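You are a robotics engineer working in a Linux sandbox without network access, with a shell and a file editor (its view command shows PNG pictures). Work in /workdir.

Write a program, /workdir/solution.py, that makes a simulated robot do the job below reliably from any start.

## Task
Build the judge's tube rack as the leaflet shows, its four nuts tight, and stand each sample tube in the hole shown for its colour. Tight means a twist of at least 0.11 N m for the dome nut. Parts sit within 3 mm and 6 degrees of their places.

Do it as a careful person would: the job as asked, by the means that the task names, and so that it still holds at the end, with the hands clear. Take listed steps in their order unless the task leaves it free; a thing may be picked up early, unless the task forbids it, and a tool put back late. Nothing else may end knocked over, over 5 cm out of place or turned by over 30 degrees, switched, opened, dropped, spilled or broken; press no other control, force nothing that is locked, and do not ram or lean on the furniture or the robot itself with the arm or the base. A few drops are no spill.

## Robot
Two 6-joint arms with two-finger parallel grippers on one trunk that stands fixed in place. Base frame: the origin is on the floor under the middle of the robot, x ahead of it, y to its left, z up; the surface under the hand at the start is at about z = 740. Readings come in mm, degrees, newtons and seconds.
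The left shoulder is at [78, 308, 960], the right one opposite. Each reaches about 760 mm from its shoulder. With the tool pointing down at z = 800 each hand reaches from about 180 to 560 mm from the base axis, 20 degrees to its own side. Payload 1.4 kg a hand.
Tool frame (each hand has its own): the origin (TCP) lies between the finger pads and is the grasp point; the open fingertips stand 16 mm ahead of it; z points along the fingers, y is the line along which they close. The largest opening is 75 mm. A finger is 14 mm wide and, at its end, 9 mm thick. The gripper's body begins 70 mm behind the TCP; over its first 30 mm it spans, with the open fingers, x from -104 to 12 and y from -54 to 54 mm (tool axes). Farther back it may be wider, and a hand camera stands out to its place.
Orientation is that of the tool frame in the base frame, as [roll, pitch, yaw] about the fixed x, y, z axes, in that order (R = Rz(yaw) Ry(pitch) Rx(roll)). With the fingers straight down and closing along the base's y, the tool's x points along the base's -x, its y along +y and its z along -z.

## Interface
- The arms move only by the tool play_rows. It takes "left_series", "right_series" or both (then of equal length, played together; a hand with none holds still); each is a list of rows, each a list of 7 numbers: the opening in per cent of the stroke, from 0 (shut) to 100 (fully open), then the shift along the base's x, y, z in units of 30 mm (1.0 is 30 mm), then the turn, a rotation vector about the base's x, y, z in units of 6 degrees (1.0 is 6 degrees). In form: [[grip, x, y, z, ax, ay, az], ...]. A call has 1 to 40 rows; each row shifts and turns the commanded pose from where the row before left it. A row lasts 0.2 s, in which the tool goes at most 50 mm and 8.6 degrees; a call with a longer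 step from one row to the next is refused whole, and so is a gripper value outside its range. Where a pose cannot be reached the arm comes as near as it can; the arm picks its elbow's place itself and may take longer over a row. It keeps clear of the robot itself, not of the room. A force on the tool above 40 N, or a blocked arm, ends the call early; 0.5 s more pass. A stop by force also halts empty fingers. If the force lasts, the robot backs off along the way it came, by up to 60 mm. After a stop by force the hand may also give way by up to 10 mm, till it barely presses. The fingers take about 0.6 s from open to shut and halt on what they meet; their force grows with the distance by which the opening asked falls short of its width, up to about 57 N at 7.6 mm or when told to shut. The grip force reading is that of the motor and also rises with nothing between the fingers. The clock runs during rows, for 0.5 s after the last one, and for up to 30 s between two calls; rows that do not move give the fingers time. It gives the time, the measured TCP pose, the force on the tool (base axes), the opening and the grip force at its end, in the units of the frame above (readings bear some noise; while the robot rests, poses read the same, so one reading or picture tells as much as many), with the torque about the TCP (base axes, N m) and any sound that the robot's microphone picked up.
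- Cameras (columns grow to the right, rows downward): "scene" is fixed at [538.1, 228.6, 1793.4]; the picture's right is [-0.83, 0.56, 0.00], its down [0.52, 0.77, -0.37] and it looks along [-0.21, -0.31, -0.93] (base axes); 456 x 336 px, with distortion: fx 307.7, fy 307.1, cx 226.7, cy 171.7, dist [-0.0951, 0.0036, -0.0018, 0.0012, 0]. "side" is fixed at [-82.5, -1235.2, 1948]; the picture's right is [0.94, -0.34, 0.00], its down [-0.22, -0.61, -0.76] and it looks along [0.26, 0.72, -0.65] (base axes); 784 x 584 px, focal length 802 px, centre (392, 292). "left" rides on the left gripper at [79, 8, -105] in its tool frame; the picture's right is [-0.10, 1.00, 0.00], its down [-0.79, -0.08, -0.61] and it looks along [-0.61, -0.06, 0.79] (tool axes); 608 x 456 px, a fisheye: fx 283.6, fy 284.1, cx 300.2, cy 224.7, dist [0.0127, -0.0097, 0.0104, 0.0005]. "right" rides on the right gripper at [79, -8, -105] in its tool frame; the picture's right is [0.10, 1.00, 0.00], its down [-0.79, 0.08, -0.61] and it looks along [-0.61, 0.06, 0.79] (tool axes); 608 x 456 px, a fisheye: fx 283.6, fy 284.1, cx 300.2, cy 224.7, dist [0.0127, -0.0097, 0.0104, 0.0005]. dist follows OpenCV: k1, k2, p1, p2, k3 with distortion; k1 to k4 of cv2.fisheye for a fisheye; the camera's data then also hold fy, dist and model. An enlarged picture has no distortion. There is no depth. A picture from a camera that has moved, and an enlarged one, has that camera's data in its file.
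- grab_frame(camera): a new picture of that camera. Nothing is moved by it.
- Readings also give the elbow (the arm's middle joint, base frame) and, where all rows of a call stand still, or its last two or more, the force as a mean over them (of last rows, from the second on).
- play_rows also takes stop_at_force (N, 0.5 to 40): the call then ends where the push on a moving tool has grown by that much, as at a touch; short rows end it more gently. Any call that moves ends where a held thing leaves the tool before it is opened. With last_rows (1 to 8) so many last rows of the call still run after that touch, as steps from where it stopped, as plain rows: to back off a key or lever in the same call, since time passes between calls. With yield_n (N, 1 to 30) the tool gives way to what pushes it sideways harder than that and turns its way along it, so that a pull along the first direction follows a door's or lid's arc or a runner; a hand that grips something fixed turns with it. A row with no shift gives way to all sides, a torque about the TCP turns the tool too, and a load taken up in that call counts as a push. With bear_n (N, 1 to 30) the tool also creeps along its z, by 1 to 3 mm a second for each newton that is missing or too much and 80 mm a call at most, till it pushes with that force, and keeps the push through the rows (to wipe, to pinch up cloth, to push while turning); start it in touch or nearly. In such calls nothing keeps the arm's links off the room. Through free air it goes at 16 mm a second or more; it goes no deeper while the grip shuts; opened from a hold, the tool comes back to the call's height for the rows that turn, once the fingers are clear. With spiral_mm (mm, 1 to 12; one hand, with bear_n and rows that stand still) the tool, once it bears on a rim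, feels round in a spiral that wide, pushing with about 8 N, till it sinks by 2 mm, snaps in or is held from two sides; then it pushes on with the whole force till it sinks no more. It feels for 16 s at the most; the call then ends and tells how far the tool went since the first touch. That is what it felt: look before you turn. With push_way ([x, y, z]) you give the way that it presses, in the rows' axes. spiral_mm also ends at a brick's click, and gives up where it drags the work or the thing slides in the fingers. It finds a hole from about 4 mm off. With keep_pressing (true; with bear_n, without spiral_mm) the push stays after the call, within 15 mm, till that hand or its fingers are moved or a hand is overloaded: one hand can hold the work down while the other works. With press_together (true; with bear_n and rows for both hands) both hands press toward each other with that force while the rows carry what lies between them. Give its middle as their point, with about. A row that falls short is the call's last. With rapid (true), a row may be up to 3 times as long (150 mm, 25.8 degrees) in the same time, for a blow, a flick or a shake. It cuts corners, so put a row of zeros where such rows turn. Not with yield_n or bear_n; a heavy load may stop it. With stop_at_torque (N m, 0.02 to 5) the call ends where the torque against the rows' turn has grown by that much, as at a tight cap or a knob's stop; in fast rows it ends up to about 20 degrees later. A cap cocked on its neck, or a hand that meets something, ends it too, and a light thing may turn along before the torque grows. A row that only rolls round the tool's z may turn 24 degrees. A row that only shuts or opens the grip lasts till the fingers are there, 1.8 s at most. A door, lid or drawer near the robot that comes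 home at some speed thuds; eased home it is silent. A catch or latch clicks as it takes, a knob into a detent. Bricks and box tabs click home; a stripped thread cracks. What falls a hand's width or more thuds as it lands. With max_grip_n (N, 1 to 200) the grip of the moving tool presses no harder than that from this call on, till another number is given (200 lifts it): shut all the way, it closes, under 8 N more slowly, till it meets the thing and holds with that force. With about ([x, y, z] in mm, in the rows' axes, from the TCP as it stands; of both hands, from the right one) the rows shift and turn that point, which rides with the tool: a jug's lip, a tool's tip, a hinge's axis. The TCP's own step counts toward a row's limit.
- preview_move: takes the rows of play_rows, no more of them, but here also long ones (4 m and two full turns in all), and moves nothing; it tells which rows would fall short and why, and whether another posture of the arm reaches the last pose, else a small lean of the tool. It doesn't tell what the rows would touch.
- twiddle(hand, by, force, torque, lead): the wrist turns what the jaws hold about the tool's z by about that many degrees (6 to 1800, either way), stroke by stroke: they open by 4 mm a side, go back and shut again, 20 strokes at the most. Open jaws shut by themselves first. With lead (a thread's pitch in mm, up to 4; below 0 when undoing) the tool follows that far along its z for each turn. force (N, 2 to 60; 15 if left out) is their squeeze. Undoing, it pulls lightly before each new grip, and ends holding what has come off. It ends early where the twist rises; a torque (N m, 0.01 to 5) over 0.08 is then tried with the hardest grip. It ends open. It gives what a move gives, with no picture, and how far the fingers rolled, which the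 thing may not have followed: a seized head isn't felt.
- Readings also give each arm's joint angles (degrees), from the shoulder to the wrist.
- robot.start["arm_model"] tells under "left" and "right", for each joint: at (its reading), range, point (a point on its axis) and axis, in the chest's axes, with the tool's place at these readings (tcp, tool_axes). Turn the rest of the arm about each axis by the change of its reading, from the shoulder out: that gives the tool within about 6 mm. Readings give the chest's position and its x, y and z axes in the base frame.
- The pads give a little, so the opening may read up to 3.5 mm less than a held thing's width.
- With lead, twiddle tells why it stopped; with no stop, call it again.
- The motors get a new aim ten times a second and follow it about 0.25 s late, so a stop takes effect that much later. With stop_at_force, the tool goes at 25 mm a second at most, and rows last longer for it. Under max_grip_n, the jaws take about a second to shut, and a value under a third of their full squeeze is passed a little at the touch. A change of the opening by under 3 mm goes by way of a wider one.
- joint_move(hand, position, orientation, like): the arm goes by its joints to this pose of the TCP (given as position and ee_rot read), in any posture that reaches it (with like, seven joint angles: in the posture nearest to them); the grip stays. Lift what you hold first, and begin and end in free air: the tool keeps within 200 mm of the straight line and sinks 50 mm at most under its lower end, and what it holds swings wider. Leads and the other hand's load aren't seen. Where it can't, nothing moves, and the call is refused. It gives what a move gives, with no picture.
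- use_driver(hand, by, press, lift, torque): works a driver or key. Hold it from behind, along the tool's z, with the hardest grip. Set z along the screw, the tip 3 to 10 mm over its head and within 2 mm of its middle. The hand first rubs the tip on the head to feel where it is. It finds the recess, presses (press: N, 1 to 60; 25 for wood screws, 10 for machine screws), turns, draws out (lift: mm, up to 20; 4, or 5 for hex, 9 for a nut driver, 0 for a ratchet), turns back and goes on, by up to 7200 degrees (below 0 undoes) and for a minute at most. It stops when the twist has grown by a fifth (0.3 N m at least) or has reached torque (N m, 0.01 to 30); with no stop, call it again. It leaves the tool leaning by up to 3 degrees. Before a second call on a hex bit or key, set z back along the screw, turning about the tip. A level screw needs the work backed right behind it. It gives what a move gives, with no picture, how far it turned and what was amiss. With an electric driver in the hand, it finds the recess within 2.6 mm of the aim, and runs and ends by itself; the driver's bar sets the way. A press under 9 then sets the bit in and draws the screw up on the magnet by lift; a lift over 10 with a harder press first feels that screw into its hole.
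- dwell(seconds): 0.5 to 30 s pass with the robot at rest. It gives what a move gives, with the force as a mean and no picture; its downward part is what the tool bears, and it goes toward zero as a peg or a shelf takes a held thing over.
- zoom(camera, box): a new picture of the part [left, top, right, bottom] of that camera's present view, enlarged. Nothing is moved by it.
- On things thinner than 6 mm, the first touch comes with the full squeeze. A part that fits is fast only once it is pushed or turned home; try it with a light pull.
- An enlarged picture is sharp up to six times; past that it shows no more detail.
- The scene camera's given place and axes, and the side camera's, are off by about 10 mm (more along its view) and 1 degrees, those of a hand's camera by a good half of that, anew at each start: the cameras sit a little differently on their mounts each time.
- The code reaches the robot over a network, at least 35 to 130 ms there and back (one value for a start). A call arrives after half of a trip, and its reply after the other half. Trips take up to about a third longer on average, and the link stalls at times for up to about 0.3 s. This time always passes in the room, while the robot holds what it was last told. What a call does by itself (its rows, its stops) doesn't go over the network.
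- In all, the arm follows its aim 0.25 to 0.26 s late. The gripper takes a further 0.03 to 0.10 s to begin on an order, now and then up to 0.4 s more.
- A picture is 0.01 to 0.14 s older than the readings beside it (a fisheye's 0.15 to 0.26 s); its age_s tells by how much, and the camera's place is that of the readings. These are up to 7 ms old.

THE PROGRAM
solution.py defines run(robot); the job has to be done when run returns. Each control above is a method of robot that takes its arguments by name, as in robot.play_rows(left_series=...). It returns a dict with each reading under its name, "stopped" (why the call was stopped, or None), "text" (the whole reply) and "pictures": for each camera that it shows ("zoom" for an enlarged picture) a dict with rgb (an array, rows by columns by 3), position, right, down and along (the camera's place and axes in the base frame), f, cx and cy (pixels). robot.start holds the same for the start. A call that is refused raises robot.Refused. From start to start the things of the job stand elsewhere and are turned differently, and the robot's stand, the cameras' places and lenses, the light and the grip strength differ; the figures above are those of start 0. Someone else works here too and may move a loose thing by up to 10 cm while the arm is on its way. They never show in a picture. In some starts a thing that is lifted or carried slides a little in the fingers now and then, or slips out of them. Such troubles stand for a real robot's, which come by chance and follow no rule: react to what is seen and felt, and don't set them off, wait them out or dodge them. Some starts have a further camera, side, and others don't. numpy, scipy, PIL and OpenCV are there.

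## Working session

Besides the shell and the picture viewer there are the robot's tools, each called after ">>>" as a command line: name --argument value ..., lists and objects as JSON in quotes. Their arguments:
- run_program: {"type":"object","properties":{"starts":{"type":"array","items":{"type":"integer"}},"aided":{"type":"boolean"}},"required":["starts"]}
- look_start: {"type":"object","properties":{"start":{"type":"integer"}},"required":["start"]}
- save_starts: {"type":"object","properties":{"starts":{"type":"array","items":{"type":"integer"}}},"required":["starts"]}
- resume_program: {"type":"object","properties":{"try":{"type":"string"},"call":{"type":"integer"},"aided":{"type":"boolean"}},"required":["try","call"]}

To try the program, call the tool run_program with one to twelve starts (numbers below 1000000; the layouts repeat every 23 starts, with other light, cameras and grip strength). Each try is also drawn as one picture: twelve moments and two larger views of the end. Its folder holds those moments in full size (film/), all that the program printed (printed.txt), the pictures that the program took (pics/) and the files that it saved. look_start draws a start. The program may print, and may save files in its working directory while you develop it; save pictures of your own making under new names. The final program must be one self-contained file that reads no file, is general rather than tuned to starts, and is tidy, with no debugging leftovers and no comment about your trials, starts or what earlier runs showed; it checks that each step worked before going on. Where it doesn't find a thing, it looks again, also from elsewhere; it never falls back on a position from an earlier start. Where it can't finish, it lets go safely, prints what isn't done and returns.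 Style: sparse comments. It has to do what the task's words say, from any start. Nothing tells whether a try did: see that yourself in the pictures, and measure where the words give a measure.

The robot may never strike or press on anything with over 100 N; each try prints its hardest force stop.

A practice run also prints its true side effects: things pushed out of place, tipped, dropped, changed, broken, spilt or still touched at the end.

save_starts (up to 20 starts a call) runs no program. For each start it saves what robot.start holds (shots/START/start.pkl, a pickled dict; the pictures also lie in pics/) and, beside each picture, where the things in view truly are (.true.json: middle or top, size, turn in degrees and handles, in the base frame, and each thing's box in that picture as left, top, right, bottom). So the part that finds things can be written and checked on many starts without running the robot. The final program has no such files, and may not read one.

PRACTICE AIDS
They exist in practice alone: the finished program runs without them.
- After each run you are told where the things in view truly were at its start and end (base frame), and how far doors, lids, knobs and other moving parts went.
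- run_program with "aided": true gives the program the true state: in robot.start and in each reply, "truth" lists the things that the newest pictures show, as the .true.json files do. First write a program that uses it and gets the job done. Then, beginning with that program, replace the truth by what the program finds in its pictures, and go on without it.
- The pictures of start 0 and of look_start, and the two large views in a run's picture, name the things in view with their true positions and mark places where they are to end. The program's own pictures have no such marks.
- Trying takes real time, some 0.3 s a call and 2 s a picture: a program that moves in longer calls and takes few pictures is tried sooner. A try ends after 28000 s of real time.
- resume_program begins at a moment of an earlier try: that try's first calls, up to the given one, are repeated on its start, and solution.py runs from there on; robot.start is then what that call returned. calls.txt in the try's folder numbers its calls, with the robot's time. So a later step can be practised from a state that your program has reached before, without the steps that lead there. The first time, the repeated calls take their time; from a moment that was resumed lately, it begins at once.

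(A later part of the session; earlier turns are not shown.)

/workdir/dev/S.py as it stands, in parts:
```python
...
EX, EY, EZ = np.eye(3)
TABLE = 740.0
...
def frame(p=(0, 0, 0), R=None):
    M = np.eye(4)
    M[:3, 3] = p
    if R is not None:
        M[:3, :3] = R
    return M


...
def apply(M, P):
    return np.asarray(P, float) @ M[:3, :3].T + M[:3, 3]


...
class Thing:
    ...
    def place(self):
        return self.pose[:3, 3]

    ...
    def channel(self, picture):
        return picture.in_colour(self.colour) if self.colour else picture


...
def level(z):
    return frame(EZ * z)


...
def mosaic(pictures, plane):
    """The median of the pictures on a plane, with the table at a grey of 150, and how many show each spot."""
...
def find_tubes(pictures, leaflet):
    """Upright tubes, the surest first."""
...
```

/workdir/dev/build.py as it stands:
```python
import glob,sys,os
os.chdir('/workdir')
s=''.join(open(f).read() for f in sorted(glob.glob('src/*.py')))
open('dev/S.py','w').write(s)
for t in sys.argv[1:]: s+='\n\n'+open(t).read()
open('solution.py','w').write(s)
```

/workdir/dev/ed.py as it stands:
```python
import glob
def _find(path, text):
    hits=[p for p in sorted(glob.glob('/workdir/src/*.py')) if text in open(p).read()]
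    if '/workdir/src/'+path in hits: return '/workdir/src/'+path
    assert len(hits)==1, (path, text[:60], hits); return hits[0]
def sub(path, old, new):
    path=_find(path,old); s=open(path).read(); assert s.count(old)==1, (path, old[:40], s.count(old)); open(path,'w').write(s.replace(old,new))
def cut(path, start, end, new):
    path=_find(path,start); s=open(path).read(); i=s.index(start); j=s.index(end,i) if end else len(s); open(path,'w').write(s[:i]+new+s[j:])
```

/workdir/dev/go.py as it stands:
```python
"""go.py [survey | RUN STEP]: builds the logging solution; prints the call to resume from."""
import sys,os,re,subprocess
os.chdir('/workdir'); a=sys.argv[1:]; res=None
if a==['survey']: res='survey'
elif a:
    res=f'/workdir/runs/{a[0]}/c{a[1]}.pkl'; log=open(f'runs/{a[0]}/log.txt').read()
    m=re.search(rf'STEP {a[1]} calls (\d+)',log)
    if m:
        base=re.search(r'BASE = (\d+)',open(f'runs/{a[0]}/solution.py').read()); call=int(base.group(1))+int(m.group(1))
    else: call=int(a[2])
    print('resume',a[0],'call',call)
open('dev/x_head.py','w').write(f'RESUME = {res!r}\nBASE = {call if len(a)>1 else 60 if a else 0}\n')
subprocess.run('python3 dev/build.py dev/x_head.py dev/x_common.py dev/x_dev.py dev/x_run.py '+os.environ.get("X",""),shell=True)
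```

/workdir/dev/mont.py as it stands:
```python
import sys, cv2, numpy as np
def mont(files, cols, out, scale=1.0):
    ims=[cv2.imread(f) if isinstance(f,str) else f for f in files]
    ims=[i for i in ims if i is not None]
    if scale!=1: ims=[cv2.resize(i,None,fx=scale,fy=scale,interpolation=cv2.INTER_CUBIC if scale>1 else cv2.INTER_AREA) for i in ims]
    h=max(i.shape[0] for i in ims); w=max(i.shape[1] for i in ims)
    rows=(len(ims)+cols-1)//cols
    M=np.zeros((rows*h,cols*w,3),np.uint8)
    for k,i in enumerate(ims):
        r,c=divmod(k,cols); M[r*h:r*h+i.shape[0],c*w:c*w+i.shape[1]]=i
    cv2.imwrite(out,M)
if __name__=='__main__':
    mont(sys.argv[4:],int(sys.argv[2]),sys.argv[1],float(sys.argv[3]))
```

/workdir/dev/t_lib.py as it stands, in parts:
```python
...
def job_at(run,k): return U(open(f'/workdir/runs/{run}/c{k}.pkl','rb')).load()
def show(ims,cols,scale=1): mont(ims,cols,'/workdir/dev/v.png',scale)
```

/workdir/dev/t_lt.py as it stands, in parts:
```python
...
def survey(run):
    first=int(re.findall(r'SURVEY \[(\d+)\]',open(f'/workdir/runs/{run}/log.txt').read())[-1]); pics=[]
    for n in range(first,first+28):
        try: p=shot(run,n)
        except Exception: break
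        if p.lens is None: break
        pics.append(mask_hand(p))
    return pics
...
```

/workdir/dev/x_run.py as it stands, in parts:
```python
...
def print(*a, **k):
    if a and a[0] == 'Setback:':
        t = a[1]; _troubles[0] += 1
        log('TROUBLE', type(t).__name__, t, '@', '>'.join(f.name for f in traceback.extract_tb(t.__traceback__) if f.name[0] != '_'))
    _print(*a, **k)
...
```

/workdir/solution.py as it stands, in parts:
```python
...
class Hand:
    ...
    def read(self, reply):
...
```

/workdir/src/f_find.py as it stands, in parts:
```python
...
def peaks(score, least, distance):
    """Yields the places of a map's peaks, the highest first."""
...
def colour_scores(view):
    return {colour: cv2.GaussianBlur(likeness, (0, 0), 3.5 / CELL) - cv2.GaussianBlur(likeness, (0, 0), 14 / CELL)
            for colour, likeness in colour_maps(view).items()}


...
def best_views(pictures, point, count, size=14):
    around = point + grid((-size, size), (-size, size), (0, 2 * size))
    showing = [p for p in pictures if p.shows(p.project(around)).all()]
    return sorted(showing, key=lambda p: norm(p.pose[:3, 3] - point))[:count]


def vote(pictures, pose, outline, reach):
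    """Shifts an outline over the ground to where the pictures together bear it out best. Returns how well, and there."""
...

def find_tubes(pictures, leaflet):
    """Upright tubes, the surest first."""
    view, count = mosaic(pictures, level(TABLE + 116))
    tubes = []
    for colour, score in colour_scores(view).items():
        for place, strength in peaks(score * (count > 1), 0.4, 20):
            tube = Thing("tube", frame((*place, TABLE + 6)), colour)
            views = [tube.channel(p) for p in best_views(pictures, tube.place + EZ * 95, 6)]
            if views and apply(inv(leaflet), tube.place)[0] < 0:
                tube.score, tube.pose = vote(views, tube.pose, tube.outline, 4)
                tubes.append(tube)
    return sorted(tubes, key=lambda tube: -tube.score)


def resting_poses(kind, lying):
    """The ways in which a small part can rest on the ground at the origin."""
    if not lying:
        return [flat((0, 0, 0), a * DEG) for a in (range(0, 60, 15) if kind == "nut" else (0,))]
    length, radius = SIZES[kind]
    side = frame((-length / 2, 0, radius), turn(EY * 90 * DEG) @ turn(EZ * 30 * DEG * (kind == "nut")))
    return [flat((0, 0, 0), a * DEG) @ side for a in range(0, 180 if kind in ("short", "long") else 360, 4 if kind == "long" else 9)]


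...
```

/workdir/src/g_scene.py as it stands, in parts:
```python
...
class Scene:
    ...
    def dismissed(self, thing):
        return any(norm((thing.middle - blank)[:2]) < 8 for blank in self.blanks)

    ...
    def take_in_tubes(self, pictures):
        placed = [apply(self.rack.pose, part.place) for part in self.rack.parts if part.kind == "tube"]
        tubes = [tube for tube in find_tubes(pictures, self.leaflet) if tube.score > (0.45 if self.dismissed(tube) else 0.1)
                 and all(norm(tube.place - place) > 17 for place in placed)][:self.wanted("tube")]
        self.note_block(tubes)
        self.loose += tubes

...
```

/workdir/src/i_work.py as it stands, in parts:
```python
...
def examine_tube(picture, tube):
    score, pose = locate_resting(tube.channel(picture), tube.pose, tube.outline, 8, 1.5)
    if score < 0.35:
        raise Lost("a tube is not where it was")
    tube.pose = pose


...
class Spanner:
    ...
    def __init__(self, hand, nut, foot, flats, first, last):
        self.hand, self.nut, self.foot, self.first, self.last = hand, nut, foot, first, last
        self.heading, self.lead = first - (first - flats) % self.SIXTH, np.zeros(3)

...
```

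```bash
cd /workdir; cat dev/t_lib.py dev/t_lt.py; cat dev/t_tube.py | head -60; grep -h -E "SURVEY|TROUBLE|PLAN tube" runs/036_start45/log.txt | cut -c1-250; ls runs/036_start45 | head -30
```

```text
import sys; sys.path.insert(0,'/workdir/dev')
exec(open('/workdir/dev/S.py').read()); exec(open('/workdir/dev/x_common.py').read())
from mont import mont
def shot(run,n):
    d=pickle.load(open(f'/workdir/runs/{run}/shots/{n}.pkl','rb')); d['rgb']=cv2.imdecode(d['rgb'],1); return fat(d)
class U(pickle.Unpickler):
    def persistent_load(s,k): return None if k=='robot' else globals()[k[6:]]
def job_at(run,k): return U(open(f'/workdir/runs/{run}/c{k}.pkl','rb')).load()
def show(ims,cols,scale=1): mont(ims,cols,'/workdir/dev/v.png',scale)
from t_lib import *
import re
def survey(run):
    first=int(re.findall(r'SURVEY \[(\d+)\]',open(f'/workdir/runs/{run}/log.txt').read())[-1]); pics=[]
    for n in range(first,first+28):
        try: p=shot(run,n)
        except Exception: break
        if p.lens is None: break
        pics.append(mask_hand(p))
    return pics
if __name__=='__main__':
  ims=[]
  for s,xy in ((27,(455,-268)),(50,(428,-575))):
    pics=survey(f'036_start{s}'); v=mosaic(pics,level(TABLE+9))[0]
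    i,j=np.int32((np.array(xy)-(MAP_X[0],MAP_Y[0]))/CELL); v=np.pad(v,((80,80),(80,80),(0,0)))
    ims.append(cv2.resize(v[i:i+160,j:j+160][::-1,::-1,::-1],(320,320)))
    for p in best_views(pics,np.r_[xy,748],3):
        u=np.int32(p.project(np.r_[xy,748])); im=np.pad(p.rgb,((80,80),(80,80),(0,0)))[u[1]:u[1]+160,u[0]:u[0]+160,::-1]; ims.append(cv2.resize(im,(320,320),interpolation=cv2.INTER_CUBIC))
  show(ims,4)
from t_lib import *
ims=[]
def tube_outline(camera):
    foot = ball_edge(camera, EZ * 8, 8, 36)
    rims = [circle_edge(EZ * z, r, 24) for z, r in ((99, 8.5), (112, 8))]
    return np.vstack([side_edges(camera, np.zeros(3), 8, 8, 96, 0, 5), foot[foot[:, 2] < 8]]
                     + [rim[faces_camera(rim, camera) != ((camera[2] > 112) == (rim[0, 2] == 112))] for rim in rims])
def search(p,held):
    grip=frame(held[:3,:3].T@(EZ*11-held[:3,3])); o=moved_outline(tube_outline,inv(grip))
    near=max((locate(p,[p.tool@held@grip],o,2,(1.5,1.5,1.5,2,2,1)) for _ in (0,)),key=lambda f:f[0])
    far=max((locate(p,[p.tool@frame(EZ*11,turn(EY*a*DEG))@frame(-EZ*11)@held@grip],o,7,(1.5,1.5,1.5,2,2,1)) for a in (0,-4,4,-9,9,-15,15)),key=lambda f:f[0])
    return [(f[0],inv(p.tool)@f[1]@inv(grip)) for f in (near,far)]
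for s,n,lean in ((47,103,12),(47,107,0),(47,111,12),(47,115,12),(47,119,0),(47,123,0),(51,101,0),(51,105,12),(51,109,12),(51,113,0),(51,117,12),(51,121,0)):
    hold=[h for h in standing_holds('tube') if abs(np.degrees(np.arcsin(-h.tool[2,0]))-lean)<1][0]
    p=mask_hand(shot(f'032_start{s}',n-1)); held=inv(hold.tool); line=f'{s} {n}'
    for wrong in (np.eye(4),frame(EZ*11,turn(EY*7*DEG))@frame(-EZ*11),frame(EZ*-4)):
        r=search(p,wrong@held)
        line+=' | '+' '.join('%.2f(%4.1f %4.1f %4.1f)'%(sc,*(hold.tool@h)[:3,3]) for sc,h in r)
        if wrong[0,0]==1 and wrong[2,3]==0: ims.append(draw(p,[(p.tool@r[0][1],tube_outline)],3)[220:220+600,900-200:900+200])
    print(line)
show(ims[:12],6,0.75)
   97 SURVEY [0] (True, array([ 614., -153.,  751.]), -164) ['blue', 'blue', 'green', 'green', 'yellow', 'red'] p100(511,11) p100(601,12) t82(430,-135) t76(450,-176) t75(384,-156) t70(402,-199) t70(466,-219) t57(420,-240) l95(431,77) l91(268,251) l91
  323 SURVEY [33] (np.True_, array([ 614., -151.,  751.]), -164) ['blue', 'blue', 'green', 'green', 'yellow', 'red'] p100(510,10) p100(598,13) t84(430,-135) t76(402,-197) t76(450,-178) t75(466,-220) t60(420,-241) n79(531,251) n78(457,234) s78(630,140
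c1.pkl
c2.pkl
c3.pkl
c4.pkl
c5.pkl
c6.pkl
c7.pkl
c8.pkl
c9.pkl
calls.txt
film
film.png
fits
log.txt
pics
printed.txt
shots
solution.py
```

```bash
cd /workdir; cat src/b_vision.py
```

```text
# ---------------------------------------------------------------- pictures

TINTS = {"red": (1, -2, 1), "yellow": (-1, 2, -1), "green": (-1, 1, 0), "blue": (-1, 0, 1), "cork": (1, 0, -1)}


def sample(image, uv):
    points = uv.reshape(-1, uv.shape[-2], 2).astype(np.float32)
    values = [cv2.remap(image, points[i:i + 30000], None, cv2.INTER_LINEAR, borderMode=cv2.BORDER_REPLICATE)
              for i in range(0, len(points), 30000)]
    return np.concatenate(values).reshape(uv.shape[:-1] + image.shape[2:])


def camera_pose(data):
    U, _, V = np.linalg.svd(np.c_[data["right"], data["down"], data["along"]])
    return frame(data["position"], U @ V)


class Picture:
    def __init__(self, data):
        self.rgb = data["rgb"]
        self.size = np.array(self.rgb.shape[1::-1])
        self.focal = np.array([data["f"], data.get("fy", data["f"])])
        self.centre = np.array([data["cx"], data["cy"]])
        self.lens = np.r_[data["dist"][::-1], 1] if data.get("model") == "fisheye" else None
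        self.pose = camera_pose(data)
        self.cache = {}
        self.free = np.zeros(self.rgb.shape[:2], np.uint8)
        self.free[3:-3, 3:-3] = 1
        if self.lens is not None:
            self.free &= cv2.circle(np.zeros_like(self.free), np.int32(self.centre), 300, 1, -1)

    @property
    def grey(self):
        if "grey" not in self.cache:
            self.cache["grey"] = self.rgb.mean(2, dtype=np.float32)
        return self.cache["grey"]

    def pixels(self, P):
        """Pixels of points given in the camera's axes."""
        if self.lens is None:
            return P[..., :2] / np.maximum(P[..., 2:], 1) * self.focal + self.centre
        r = np.maximum(np.hypot(P[..., 0], P[..., 1]), 1e-9)
        angle = np.arctan2(r, P[..., 2])
        return P[..., :2] * (angle * np.polyval(self.lens, angle ** 2) / r)[..., None] * self.focal + self.centre

    def project(self, P):
        return self.pixels(apply(inv(self.pose), P))

    def rays(self, uv):
        x = (np.asarray(uv, float) - self.centre) / self.focal
        if self.lens is None:
            local = unit(np.concatenate([x, np.ones_like(x[..., :1])], -1))
        else:
            r = angle = np.maximum(norm(x, axis=-1, keepdims=True), 1e-9)
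            for _ in range(5):
                angle = r / np.polyval(self.lens, angle ** 2)
            local = np.concatenate([x * np.sin(angle) / r, np.cos(angle)], -1)
        return local @ self.pose[:3, :3].T

    def at_height(self, uv, z):
        rays = self.rays(uv)
        return self.pose[:3, 3] + rays * (z - self.pose[2, 3]) / np.minimum(rays[..., 2:], -1e-3)

    def shows(self, uv):
        u = np.clip(np.round(uv), 0, self.size - 1).astype(int)
        return self.free[u[..., 1], u[..., 0]] > 0

    def scale(self, point):
        """Pixels to the millimetre at a point."""
        d = point - self.pose[:3, 3]
        return self.focal[0] / (norm(d) if self.lens is not None else max(d @ self.pose[:3, 2], 1))

    def hide(self, points):
        uv = np.clip(self.project(points), -5000, 5000)
        self.free = cv2.fillConvexPoly(self.free.copy(), cv2.convexHull(np.int32(np.round(uv))), 0)

    def in_colour(self, colour):
        """The same picture, dark where it has a colour."""
        twin = copy.copy(self)
        twin.cache = {"grey": np.float32(self.rgb) @ -np.float32(TINTS[colour])}
        return twin

    def slopes(self, blur):
        """Directions of the brightness gradient, shortened where it is weak."""
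        if self.cache.get("blur") != blur:
            soft = cv2.GaussianBlur(self.grey, (0, 0), blur)
            across, down = [cv2.Sobel(soft, cv2.CV_32F, i, 1 - i, scale=blur * 2.5 / 8) for i in (1, 0)]
            length = np.sqrt(across ** 2 + down ** 2 + 16)
            self.cache.update(blur=blur, slopes=np.int16(1000 * cv2.merge([across / length, down / length])))
        return self.cache["slopes"]


# ---------------------------------------------------------------- outlines
# An outline gives, for the camera's place in the thing's axes, one row for each point of a visible
# edge: the point, the edge's direction, the way outward, and +1 / -1 / 0 for brighter / darker /
# either on that side.

def edge(points, along, outward, sign=0):
    points = np.asarray(points, float).reshape(-1, 3)
    rows = np.empty((len(points), 10))
    rows[:, :3], rows[:, 3:6], rows[:, 6:9], rows[:, 9] = points, along, outward, sign
    return rows


def line_edge(a, b, outward, sign=0, spacing=3.0):
    a, b = np.array(a, float), np.array(b, float)
    n = max(2, round(norm(b - a) / spacing))
    return edge(a + np.outer((np.arange(n) + 0.5) / n, b - a), unit(b - a), outward, sign)


def circle_edge(centre, radius, count, sign=0):
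    a = (np.arange(count) + 0.5) * 2 * np.pi / count
    out = np.c_[np.cos(a), np.sin(a), 0 * a]
    return edge(centre + out * abs(radius), cross(EZ, out), out * np.sign(radius), sign)


def faces_camera(rows, camera):
    return np.sum((camera - rows[:, :3]) * rows[:, 6:9], 1) > 0


def rectangle_edge(x, y, z, sign, spacing=3.0):
    return np.vstack([line_edge((s * x, 1 - y, z), (s * x, y - 1, z), s * EX, sign, spacing) for s in (1, -1)]
                     + [line_edge((1 - x, s * y, z), (x - 1, s * y, z), s * EY, sign, spacing) for s in (1, -1)])


def side_edges(camera, centre, radius, low, high, sign=0, spacing=1.5):
    """The two sides of an upright cylinder."""
    d = (camera - centre) * (1, 1, 0)
    if norm(d) < 1.5 * radius:
        return np.zeros((0, 10))
    spread = np.arccos(radius / norm(d))
    outs = [turn(EZ * s * spread) @ unit(d) for s in (1, -1)]
    return np.vstack([line_edge(centre + radius * out + EZ * low, centre + radius * out + EZ * high, out, sign, spacing)
                      for out in outs])


def ball_edge(camera, centre, radius, count):
    view = unit(camera - centre)
    across = unit(cross(view, EZ + 1e-3 * EX))
    rows = circle_edge(np.zeros(3), radius, count)
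    rows[:, :9] = (rows[:, :9].reshape(-1, 3) @ [across, cross(view, across), view]).reshape(-1, 9)
    rows[:, :3] += centre
    return rows


RODS = grid((-63.0, 63.0), (-19.0, 19.0), (0.0,))
HOLES = grid((-32.0, 0.0, 32.0), (-14.5, 14.5), (0.0,))
PEGS = grid((-50.0, 0.0), (-75.0, -25.0, 25.0, 75.0), (0.0,))
BOARD_TOP, BASE_TOP, PLATE_TOP, ROD_TIP = TABLE + 8, TABLE + 11, TABLE + 18, 68.0
SLAB = rectangle_edge(74, 29, 0, 1)
HOLE_RIMS = np.vstack([circle_edge(centre, -9, 12, 1) for centre in HOLES])
FINGER = np.array([(8.47, 15.64, -35.65), (7.72, 6.88, -12.58), (6.69, 2.73, 16.08), (5.68, 0.22, 16.47),
                   (-6.44, -0.19, 14.01), (-36.08, 1.0, -21.25)])


def board_outline(camera):
    return rectangle_edge(75, 100, 0, 1, 5)


def cap_outline(camera):
    rows = [side_edges(camera, np.zeros(3), 8.5, 101.5, 110.5, 1)]
    for z, radius, end_shows in ((100.5, 8.5, camera[2] < 100.5), (112, 8.1, camera[2] > 112)):
        rim = circle_edge(EZ * z, radius, 28, 1)
        rows.append(rim[faces_camera(rim, camera) != end_shows])
    return np.vstack(rows)


def slab_outline(camera, thickness=4, rims=SLAB):
    rows = rims.copy()
    rows[faces_camera(rows, camera), 2] -= thickness
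    return rows


def plate_outline(camera):
    return slab_outline(camera, 4, np.vstack([SLAB, HOLE_RIMS[unit(camera - HOLE_RIMS[:, :3])[:, 2] > 0.4]]))


def glossy_plate_outline(camera):
    """From near by a plate may mirror the light, so that only its near sides are sure to be dark."""
    rows = plate_outline(camera)
    rows[len(SLAB):, 9] = 0
    rows[rows[:, 2] == 0, 9] = 0
    return rows


def label_outline(camera):
    rows = line_edge((-29, -29, -2), (29, -29, -2), EY, -1, 2)
    if camera[1] > -29:
        rows[:, 2] = 0
    return rows


def tip_outline(camera):
    shoulder = circle_edge(-1.25 * EZ, 2.45, 16)
    return np.vstack([side_edges(camera, np.zeros(3), 2.45, -7, -1.5, 0, 0.8), circle_edge(np.zeros(3), 1.25, 12),
                      shoulder[~faces_camera(shoulder, camera)]])


def spacer_outline(camera, length):
    rows = [side_edges(camera, np.zeros(3), 6, 1, length - 1, 0, length / 9)]
    for z, end_shows in ((0, camera[2] < -10), (length, camera[2] > length + 10)):
        rim = circle_edge(EZ * z, 5.6 if end_shows else 6, 24)
        rows += [rim, circle_edge(EZ * z, -3.8, 14)] if end_shows else [rim[faces_camera(rim, camera)]]
    return np.vstack(rows)


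def nut_outline(camera):
    corners = np.array([turn(EZ * a * DEG)[:, 0] for a in range(0, 360, 60)]) * 8.7
    outs = unit(corners + np.roll(corners, -1, 0))
    shows, rows = outs @ camera > 7.5, []
    for i, (a, b) in enumerate(zip(corners, np.roll(corners, -1, 0))):
        rows += [line_edge(a + EZ * z, b + EZ * z, outs[i], 0, 1.8)
                 for z, end_shows in ((0, camera[2] < 0), (10, camera[2] > 10)) if end_shows or shows[i]]
        if shows[i] or shows[i - 1]:
            rows.append(line_edge(a + EZ, a + EZ * 9, unit(a), 0, 2.5))
    rows, centre = np.vstack(rows), EZ * 10.5
    dome = ball_edge(camera, centre, 7, 30)
    dome = dome[dome[:, 2] > 10.5]
    if camera[2] > 10:
        rays, to_dome = unit(camera - rows[:, :3]), centre - rows[:, :3]
        return np.vstack([rows[(np.sum(to_dome * rays, 1) < 0) | (norm(cross(to_dome, rays), axis=1) > 7)], dome])
    crossings = dome[:, :3] + (camera - dome[:, :3]) * (dome[:, 2:3] - 10) / (dome[:, 2:3] - camera[2])
    bore = [circle_edge(np.zeros(3), 2.9, 14, 1)] if unit(camera)[2] < -0.15 else []
    return np.vstack([rows, dome[(crossings @ outs.T).max(1) > 7.5]] + bore)


def finger_outline(opening):
    rows = []
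    for s in (1, -1):
        corners = (FINGER + (0, opening / 2, 0)) * (1, s, 1)
        for a, b, outward, spacing in zip(corners, corners[1:], (EY * s, EY * s, EZ, -EY * s, -EY * s), (3, 3, 1.3, 3, 4)):
            rows.append(line_edge(a + 0.1 * (b - a), b + 0.1 * (a - b), outward, 1, spacing))
    return np.vstack(rows)


def moved_outline(outline, M):
    def moved(camera):
        rows = outline(apply(inv(M), camera)).copy()
        rows[:, :9] = (rows[:, :9].reshape(-1, 3) @ M[:3, :3].T).reshape(-1, 9)
        rows[:, :3] += M[:3, 3]
        return rows
    return moved


OUTLINES = {"board": board_outline, "slab": slab_outline, "plate": glossy_plate_outline, "nut": nut_outline,
            "short": lambda camera: spacer_outline(camera, 14), "long": lambda camera: spacer_outline(camera, 38),
            "tube": cap_outline}


# ---------------------------------------------------------------- fitting outlines to a picture

def lay_over(picture, pose, rows):
    """Pixels and outward pixel normals of an outline's points."""
    M = inv(picture.pose) @ pose
    uv, ahead, out = picture.pixels(apply(M, rows[:, :3] + 0.05 * np.array([0 * rows[:, :3], rows[:, 3:6], rows[:, 6:9]])))
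    normals = unit((ahead - uv)[:, ::-1] * (1, -1))
    return uv, normals * np.where(np.sum(normals * (out - uv), 1) < 0, -1, 1)[:, None]


def seen_from(picture, pose, outline):
    return outline(apply(inv(pose), picture.pose[:3, 3]))


def agreement(slopes, uv, normals, signs):
    g = sample(slopes, uv) * np.float32(0.001)
    across = np.sum(g * normals, -1)
    along = abs(g[..., 0] * normals[:, 1] - g[..., 1] * normals[:, 0])
    return np.where(signs == 0, abs(across), across * signs) - 0.7 * along


def support(picture, pose, outline, blur=1.0):
    """How well the picture's edges bear an outline out (1 at best), and the share of it that is in view."""
    rows = seen_from(picture, pose, outline)
    uv, normals = lay_over(picture, pose, rows)
    shown = picture.shows(uv)
    if shown.sum() < 8:
        return 0.0, 0.0
    near = uv + normals * np.array([-0.6, 0, 0.6])[:, None, None] * blur
    return agreement(picture.slopes(blur), near, normals, rows[:, 9]).max(0)[shown].mean(), shown.mean()


def slide(picture, poses, outline, reach, blur):
    """The best of some poses once shifted across the view by up to reach (mm), and its score."""
    best = (-1.0, poses[0])
    for pose in poses:
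        rows = seen_from(picture, pose, outline)
        rows = rows[::max(1, len(rows) // 90)]
        uv, normals = lay_over(picture, pose, rows)
        n = int(reach * picture.scale(pose[:3, 3]) / blur / 1.3) + 1
        shifts = grid(*[np.arange(-n, n + 1) * blur * 1.3] * 2)
        moved = uv + shifts[:, None]
        scores = np.mean(agreement(picture.slopes(blur), moved, normals, rows[:, 9]) * picture.shows(moved), 1)
        if scores.max() > best[0]:
            middle = apply(pose, rows[:, :3].mean(0))
            ray = picture.rays(picture.project(middle) + shifts[scores.argmax()])
            best = (scores.max(), shifted(pose, picture.pose[:3, 3] + ray * norm(middle - picture.pose[:3, 3]) - middle))
    return best[1], best[0]


def find_edges(picture, uv, normals, signs, window):
    s = np.arange(-window - 1.5, window + 1.51, 0.5)
    line = uv[:, None] + normals[:, None] * s[:, None]
    sideways = normals[:, None, ::-1] * (1, -1)
    profile = sum(sample(picture.grey, line + sideways * k) for k in (-1, 0, 1)) / 3
    rise = profile[:, 3:] - profile[:, :-3]
    rise = np.where(signs[:, None] == 0, abs(rise), rise * signs[:, None])
    s = (s[3:] + s[:-3]) / 2
    left, here, right = rise[:, :-2], rise[:, 1:-1], rise[:, 2:]
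    peaks = np.where((here >= left) & (here > right), np.sqrt(np.maximum(here, 0)), 0) * np.exp(-(s[1:-1] / window) ** 2)
    pick = (np.arange(len(uv)), peaks.argmax(1))
    left, here, right = left[pick], here[pick], right[pick]
    offset = s[1:-1][pick[1]] + 0.25 * (left - right) / np.minimum(left - 2 * here + right, -1e-6)
    strength = np.where(peaks[pick] > 0, here ** 2 / (here ** 2 + 25), 0)
    return np.where(strength > 0, offset, 0), strength * picture.shows(uv)


def fit(picture, pose, outline, spread, window, expected=None):
    """Draws an outline onto the picture's edges.

    spread tells how far each of the pose's six freedoms (own axes) may stray from the expected pose.
    Returns the pose and what the picture alone tells about these freedoms, as an information matrix.
    """
    expected = pose if expected is None else expected
    prior = 1 / np.maximum(np.array(spread, float) * (1, 1, 1, DEG, DEG, DEG), 1e-5) ** 2
    least = 1.6 if picture.lens is not None else 2.2
    information = np.zeros((6, 6))
    for window in np.geomspace(max(window, least), least, 5):
        rows = seen_from(picture, pose, outline)
        uv, normals = lay_over(picture, pose, rows)
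        offsets, strength = find_edges(picture, uv, normals, rows[:, 9], window)
        P = rows[:, :3]
        nudged = picture.pixels(apply(inv(picture.pose) @ pose, P + 0.05 * np.eye(3)[:, None]))
        gradient = np.sum((nudged - uv) * normals, -1).T / 0.05
        J = np.hstack([gradient, cross(P, gradient)])
        strayed, x = unstep(inv(expected) @ pose), np.zeros(6)
        for width in (window, window / 2, window / 3, window / 3):
            weights = strength / (1 + ((offsets - J @ x) / width) ** 2) ** 2 / (0.45 * window) ** 2
            information = J.T @ (J * weights[:, None])
            x = np.linalg.solve(information + np.diag(prior), J.T @ (weights * offsets) - prior * strayed)
        pose = pose @ step(x)
    return pose, information


def locate(picture, poses, outline, reach, spread, expected=None):
    """Fits an outline from the best of some poses that may be off by up to reach. Returns its support and pose."""
    blur = max(1.2, round(0.35 * picture.scale(poses[0][:3, 3]), 1), reach * picture.scale(poses[0][:3, 3]) / 30)
    pose = slide(picture, poses, outline, reach, blur)[0]
    pose = fit(picture, pose, outline, spread, 2.5 * blur, expected)[0]
    score, share = support(picture, pose, outline, 1.0 if picture.lens is not None else 1.5)
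    return score * min(1, share / 0.25), pose
```

```bash
cd /workdir/dev; cat x_sp.py; cat > t_tt.py <<'EOF'
from t_lt import *
import glob
ims=[]
for s in (45,13,73,40):
    run=f'036_start{s}'; pics=survey(run)
    k=max(int(re.findall(r'c(\d+)\.pkl',f)[0]) for f in glob.glob(f'/workdir/runs/{run}/c*.pkl'))
    sc=job_at(run,k).scene
    t0=time.time(); tubes=find_tubes(pics,sc.leaflet)
    print(s,len(pics),[(t.colour,t.place.round().tolist(),round(float(t.score),2)) for t in tubes],'%.1fs'%(time.time()-t0))
    v=mosaic(pics,level(TABLE+110))[0]; ims.append(np.ascontiguousarray(v[::-1,::-1,::-1]))
show(ims,2,1.0)
EOF
python3 t_tt.py; grep -h -E "TUBE|tube" ../runs/036_start45/log.txt ../runs/036_start13/log.txt | cut -c1-200 | head
```

```text
LIMIT = 22
_plain = _advance
def _advance(self):
    sc = self.scene
    if self.stale or not all(h.grounded for h in self.hands) or (sc.lacking(*SMALL) > 0 and sc.leads):
        if getattr(self, 'dropped', 0) and not self.stale: return False
        return _plain(self)
    if getattr(self, 'dropped', 0): return False
    sc.rack.level()
    odd = [t for t in sc.loose if t.kind in SMALL and (t.lying or spans(self.hands, t.middle).min() > 690 or not t.examined and t.score < 0.8)]
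    for t in odd:
        picks = pickings(self.hands, t, sc.relief(t))
        if not t.examined and spans(self.hands, t.middle).min() < 690:
            self.examine(self.view(t.middle), t); log('LOOKED', t.kind, t.lying, t.place.round()); return True
        if not picks: log('NOPICK', t.kind, t.place.round()); continue
        if t.kind == 'nut' and t.lying:
            c = copy.copy(sc); c.rack = copy.copy(sc.rack); c.rack.parts = [Thing('plate', frame(EZ * 18)), Thing('plate', frame(EZ * 60))]
            log('DIRECT', plan_move(picks, Goal(c, t, frame(RODS[0] + EZ * 60), True)).cost)
        plan = plan_detour(sc, self.hands, t, picks, Goal(sc, t, frame(RODS[0]), True))
        if plan.hand: self.move(plan); return True
    tube = min((t for t in sc.loose if t.kind == 'tube'), key=lambda t: t.place[0])
    plan = plan_detour(sc, self.hands, tube, pickings(self.hands, tube, sc.relief(tube)))
    if self.pick(plan):
        hand = self.hand; end = shifted(plan.end.pose @ inv(self.held), EZ * 12)
        self.go(hand, self.above(hand, end, 15)); hand.glide(end); self.let_go(60); hand.glide(shifted(end, EZ * 60))
        self.dropped, self.stale = 1, True
    return True
45 28 [('red', [402.0, -198.0, 746.0], 0.86), ('blue', [420.0, -241.0, 746.0], 0.85), ('yellow', [430.0, -136.0, 746.0], 0.85), ('blue', [448.0, -179.0, 746.0], 0.83), ('green', [466.0, -220.0, 746.0], 0.8), ('red', [224.0, 478.0, 746.0], -0.05)] 2.4s
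13 28 [('red', [422.0, -316.0, 746.0], 0.84), ('green', [442.0, -276.0, 746.0], 0.83), ('blue', [466.0, -339.0, 746.0], 0.82), ('yellow', [488.0, -299.0, 746.0], 0.8), ('green', [445.0, -380.0, 746.0], 0.74), ('blue', [496.0, -190.0, 746.0], 0.25), ('red', [402.0, -300.0, 746.0], 0.09), ('red', [334.0, -491.0, 746.0], 0.02), ('red', [194.0, 404.0, 746.0], -0.04), ('yellow', [317.0, -527.0, 746.0], -0.06)] 2.9s
73 28 [('yellow', [615.0, -269.0, 746.0], 0.85), ('blue', [624.0, -314.0, 746.0], 0.83), ('red', [574.0, -324.0, 746.0], 0.83), ('blue', [582.0, -368.0, 746.0], 0.77), ('green', [633.0, -358.0, 746.0], 0.73), ('green', [399.0, -303.0, 746.0], 0.6), ('blue', [566.0, -352.0, 746.0], 0.04), ('yellow', [602.0, -251.0, 746.0], 0.03), ('yellow', [335.0, -487.0, 746.0], 0.01), ('green', [582.0, -400.0, 746.0], -0.01), ('blue', [614.0, -305.0, 746.0], -0.01), ('green', [624.0, -340.0, 746.0], -0.04), ('red', [338.0, 570.0, 746.0], -0.06), ('yellow', [226.0, -263.0, 746.0], -0.06), ('blue', [606.0, -322.0, 746.0], -0.13), ('blue', [558.0, -377.0, 746.0], -0.18)] 2.5s
40 28 [('blue', [452.0, -296.0, 746.0], 0.86), ('green', [471.0, -338.0, 746.0], 0.83), ('blue', [426.0, -359.0, 746.0], 0.8), ('red', [406.0, -317.0, 746.0], 0.79), ('yellow', [432.0, -257.0, 746.0], 0.77), ('green', [298.0, -202.0, 746.0], 0.71), ('yellow', [427.0, -247.0, 746.0], 0.14)] 2.0s
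  202  fit004 examine.examine_tube pic31 0.71 [-0.1  0.9  1.5 -0.   0.  -0.1] 
  294  fit012 examine.examine_tube pic39 0.56 [ 1.7  1.   1.4 -0.   0.   0. ] 
```

View /workdir/dev/v.png

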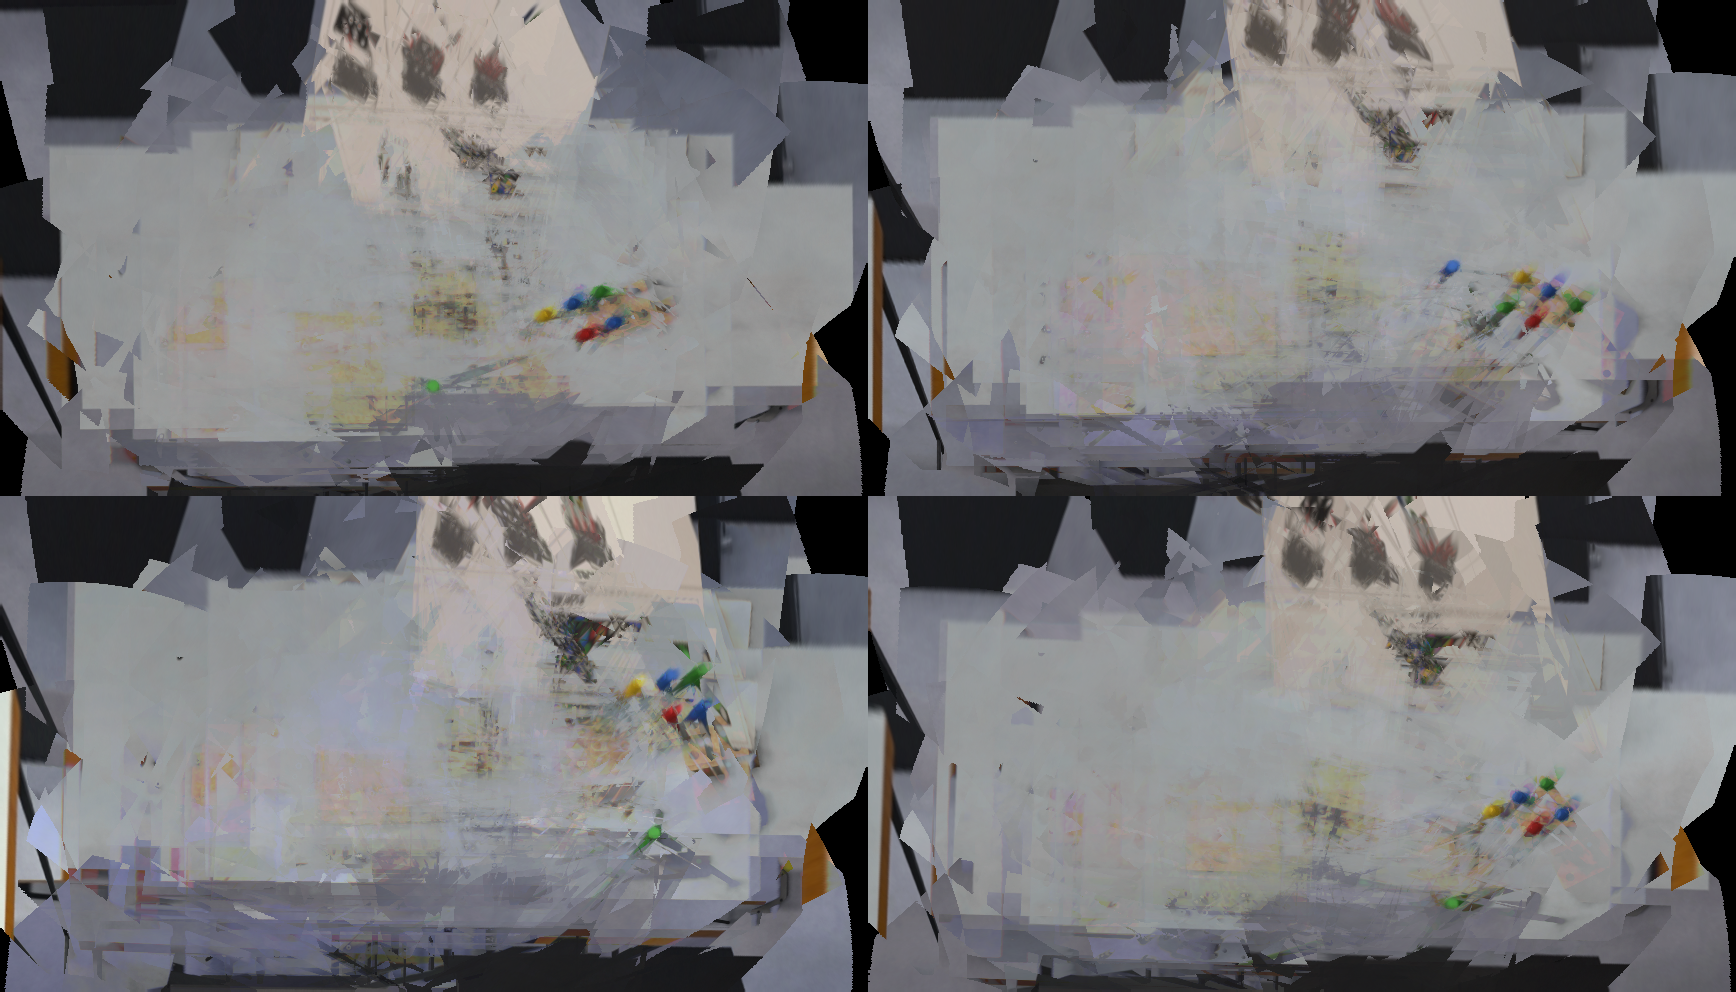

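```bash
cd /workdir; PYTHONPATH=dev python3 - <<'EOF'
from ed import *
cut('f_find.py','def find_tubes(','def resting_poses(','''def find_tubes(pictures, leaflet):
    """Upright tubes, in their block or on the table, the surest first."""
    tubes, found = [], []
    for z in (TABLE + 6, TABLE):
        view, count = mosaic(pictures, level(z + 110))
        for colour, score in colour_scores(view).items():
            for place, _ in peaks(score * (count > 1), 0.4, 20):
                tube = Thing("tube", frame((*place, z)), colour)
                views = [tube.channel(p) for p in best_views(pictures, tube.place + EZ * 95, 6)]
                if views and apply(inv(leaflet), tube.place)[0] < 0:
                    tube.score, tube.pose = vote(views, tube.pose, tube.outline, 4)
                    tubes.append(tube)
    for tube in sorted(tubes, key=lambda tube: -tube.score):
        if all(norm(tube.place - other.place) > 19 for other in found):
            found.append(tube)
    return found


''')
sub('i_work.py','tube.outline, 8, 1.5)','tube.outline, 8, 2.5)')
sub('i_work.py','self.hand, self.nut, self.foot, self.first, self.last = hand, nut, foot, first, last','self.hand, self.nut, self.foot, self.last = hand, nut, foot, last')
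EOF
python3 dev/build.py; cd dev; python3 t_tt.py; grep -n "def find_tubes" -A22 ../src/f_find.py | tail -8
```

```text
45 28 [('green', [326.0, 33.0, 740.0], 0.87), ('red', [402.0, -198.0, 746.0], 0.86), ('blue', [420.0, -241.0, 746.0], 0.85), ('yellow', [430.0, -136.0, 746.0], 0.85), ('blue', [448.0, -179.0, 746.0], 0.83), ('green', [466.0, -220.0, 746.0], 0.8), ('yellow', [624.0, -61.0, 740.0], -0.05), ('red', [224.0, 478.0, 746.0], -0.05)] 8.4s
13 28 [('red', [422.0, -316.0, 746.0], 0.84), ('blue', [504.0, -195.0, 740.0], 0.84), ('green', [442.0, -276.0, 746.0], 0.83), ('blue', [466.0, -339.0, 746.0], 0.82), ('yellow', [488.0, -299.0, 746.0], 0.8), ('green', [445.0, -380.0, 746.0], 0.74), ('red', [730.0, -165.0, 740.0], 0.2), ('red', [402.0, -300.0, 746.0], 0.09), ('red', [334.0, -491.0, 746.0], 0.02), ('red', [194.0, 404.0, 746.0], -0.04), ('yellow', [353.0, -551.0, 740.0], -0.06), ('yellow', [317.0, -527.0, 746.0], -0.06), ('yellow', [323.0, -553.0, 740.0], -0.13)] 7.1s
73 28 [('green', [399.0, -300.0, 740.0], 0.87), ('yellow', [615.0, -269.0, 746.0], 0.85), ('blue', [624.0, -314.0, 746.0], 0.83), ('red', [574.0, -324.0, 746.0], 0.83), ('blue', [582.0, -368.0, 746.0], 0.77), ('green', [633.0, -358.0, 746.0], 0.73), ('green', [589.0, -397.0, 740.0], 0.16), ('blue', [566.0, -352.0, 746.0], 0.04), ('yellow', [602.0, -251.0, 746.0], 0.03), ('red', [698.0, -203.0, 740.0], 0.02), ('yellow', [335.0, -487.0, 746.0], 0.01), ('green', [674.0, -341.0, 740.0], 0.01), ('red', [337.0, 571.0, 740.0], -0.02), ('green', [624.0, -340.0, 746.0], -0.04), ('yellow', [226.0, -263.0, 746.0], -0.06), ('blue', [606.0, -322.0, 746.0], -0.13), ('blue', [718.0, -191.0, 740.0], -0.14), ('blue', [558.0, -377.0, 746.0], -0.18)] 7.4s
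40 28 [('green', [294.0, -196.0, 740.0], 0.87), ('blue', [452.0, -296.0, 746.0], 0.86), ('green', [471.0, -338.0, 746.0], 0.83), ('blue', [426.0, -359.0, 746.0], 0.8), ('red', [406.0, -317.0, 746.0], 0.79), ('yellow', [432.0, -257.0, 746.0], 0.77), ('red', [420.0, -337.0, 740.0], 0.15), ('red', [174.0, 451.0, 740.0], 0.02)] 6.0s
139-    return found
140-
141-
142-def resting_poses(kind, lying):
143-    """The ways in which a small part can rest on the ground at the origin."""
144-    if not lying:
145-        return [flat((0, 0, 0), a * DEG) for a in (range(0, 60, 15) if kind == "nut" else (0,))]
146-    length, radius = SIZES[kind]
```

```bash
cd /workdir; PYTHONPATH=dev python3 - <<'EOF'
from ed import *
sub('g_scene.py','tube.score > (0.45 if self.dismissed(tube) else 0.1)','tube.score > 0.3 + 0.25 * self.dismissed(tube)')
EOF
sed -i '1s/.*/LIMIT, TROUBLES, SURVEYS, SHORT = 75, 10, 5, False/' dev/x_run.py; python3 dev/go.py; python3 -c "import ast;ast.parse(open('solution.py').read())"; tail -3 solution.py
```

```text
    for o, f in [(job, fresh), (job.scene, fresh.scene)] + list(zip(job.hands, fresh.hands)) + [(t, Thing('short', np.eye(4))) for t in job.scene.loose + job.scene.leads + ([job.scene.rack] + job.scene.rack.parts if job.scene.rack else [])]:
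        for k, v in f.__dict__.items(): o.__dict__.setdefault(k, v)
    if job.scene.table is None: job.scene.table = getattr(job.scene, 'area', None)
```

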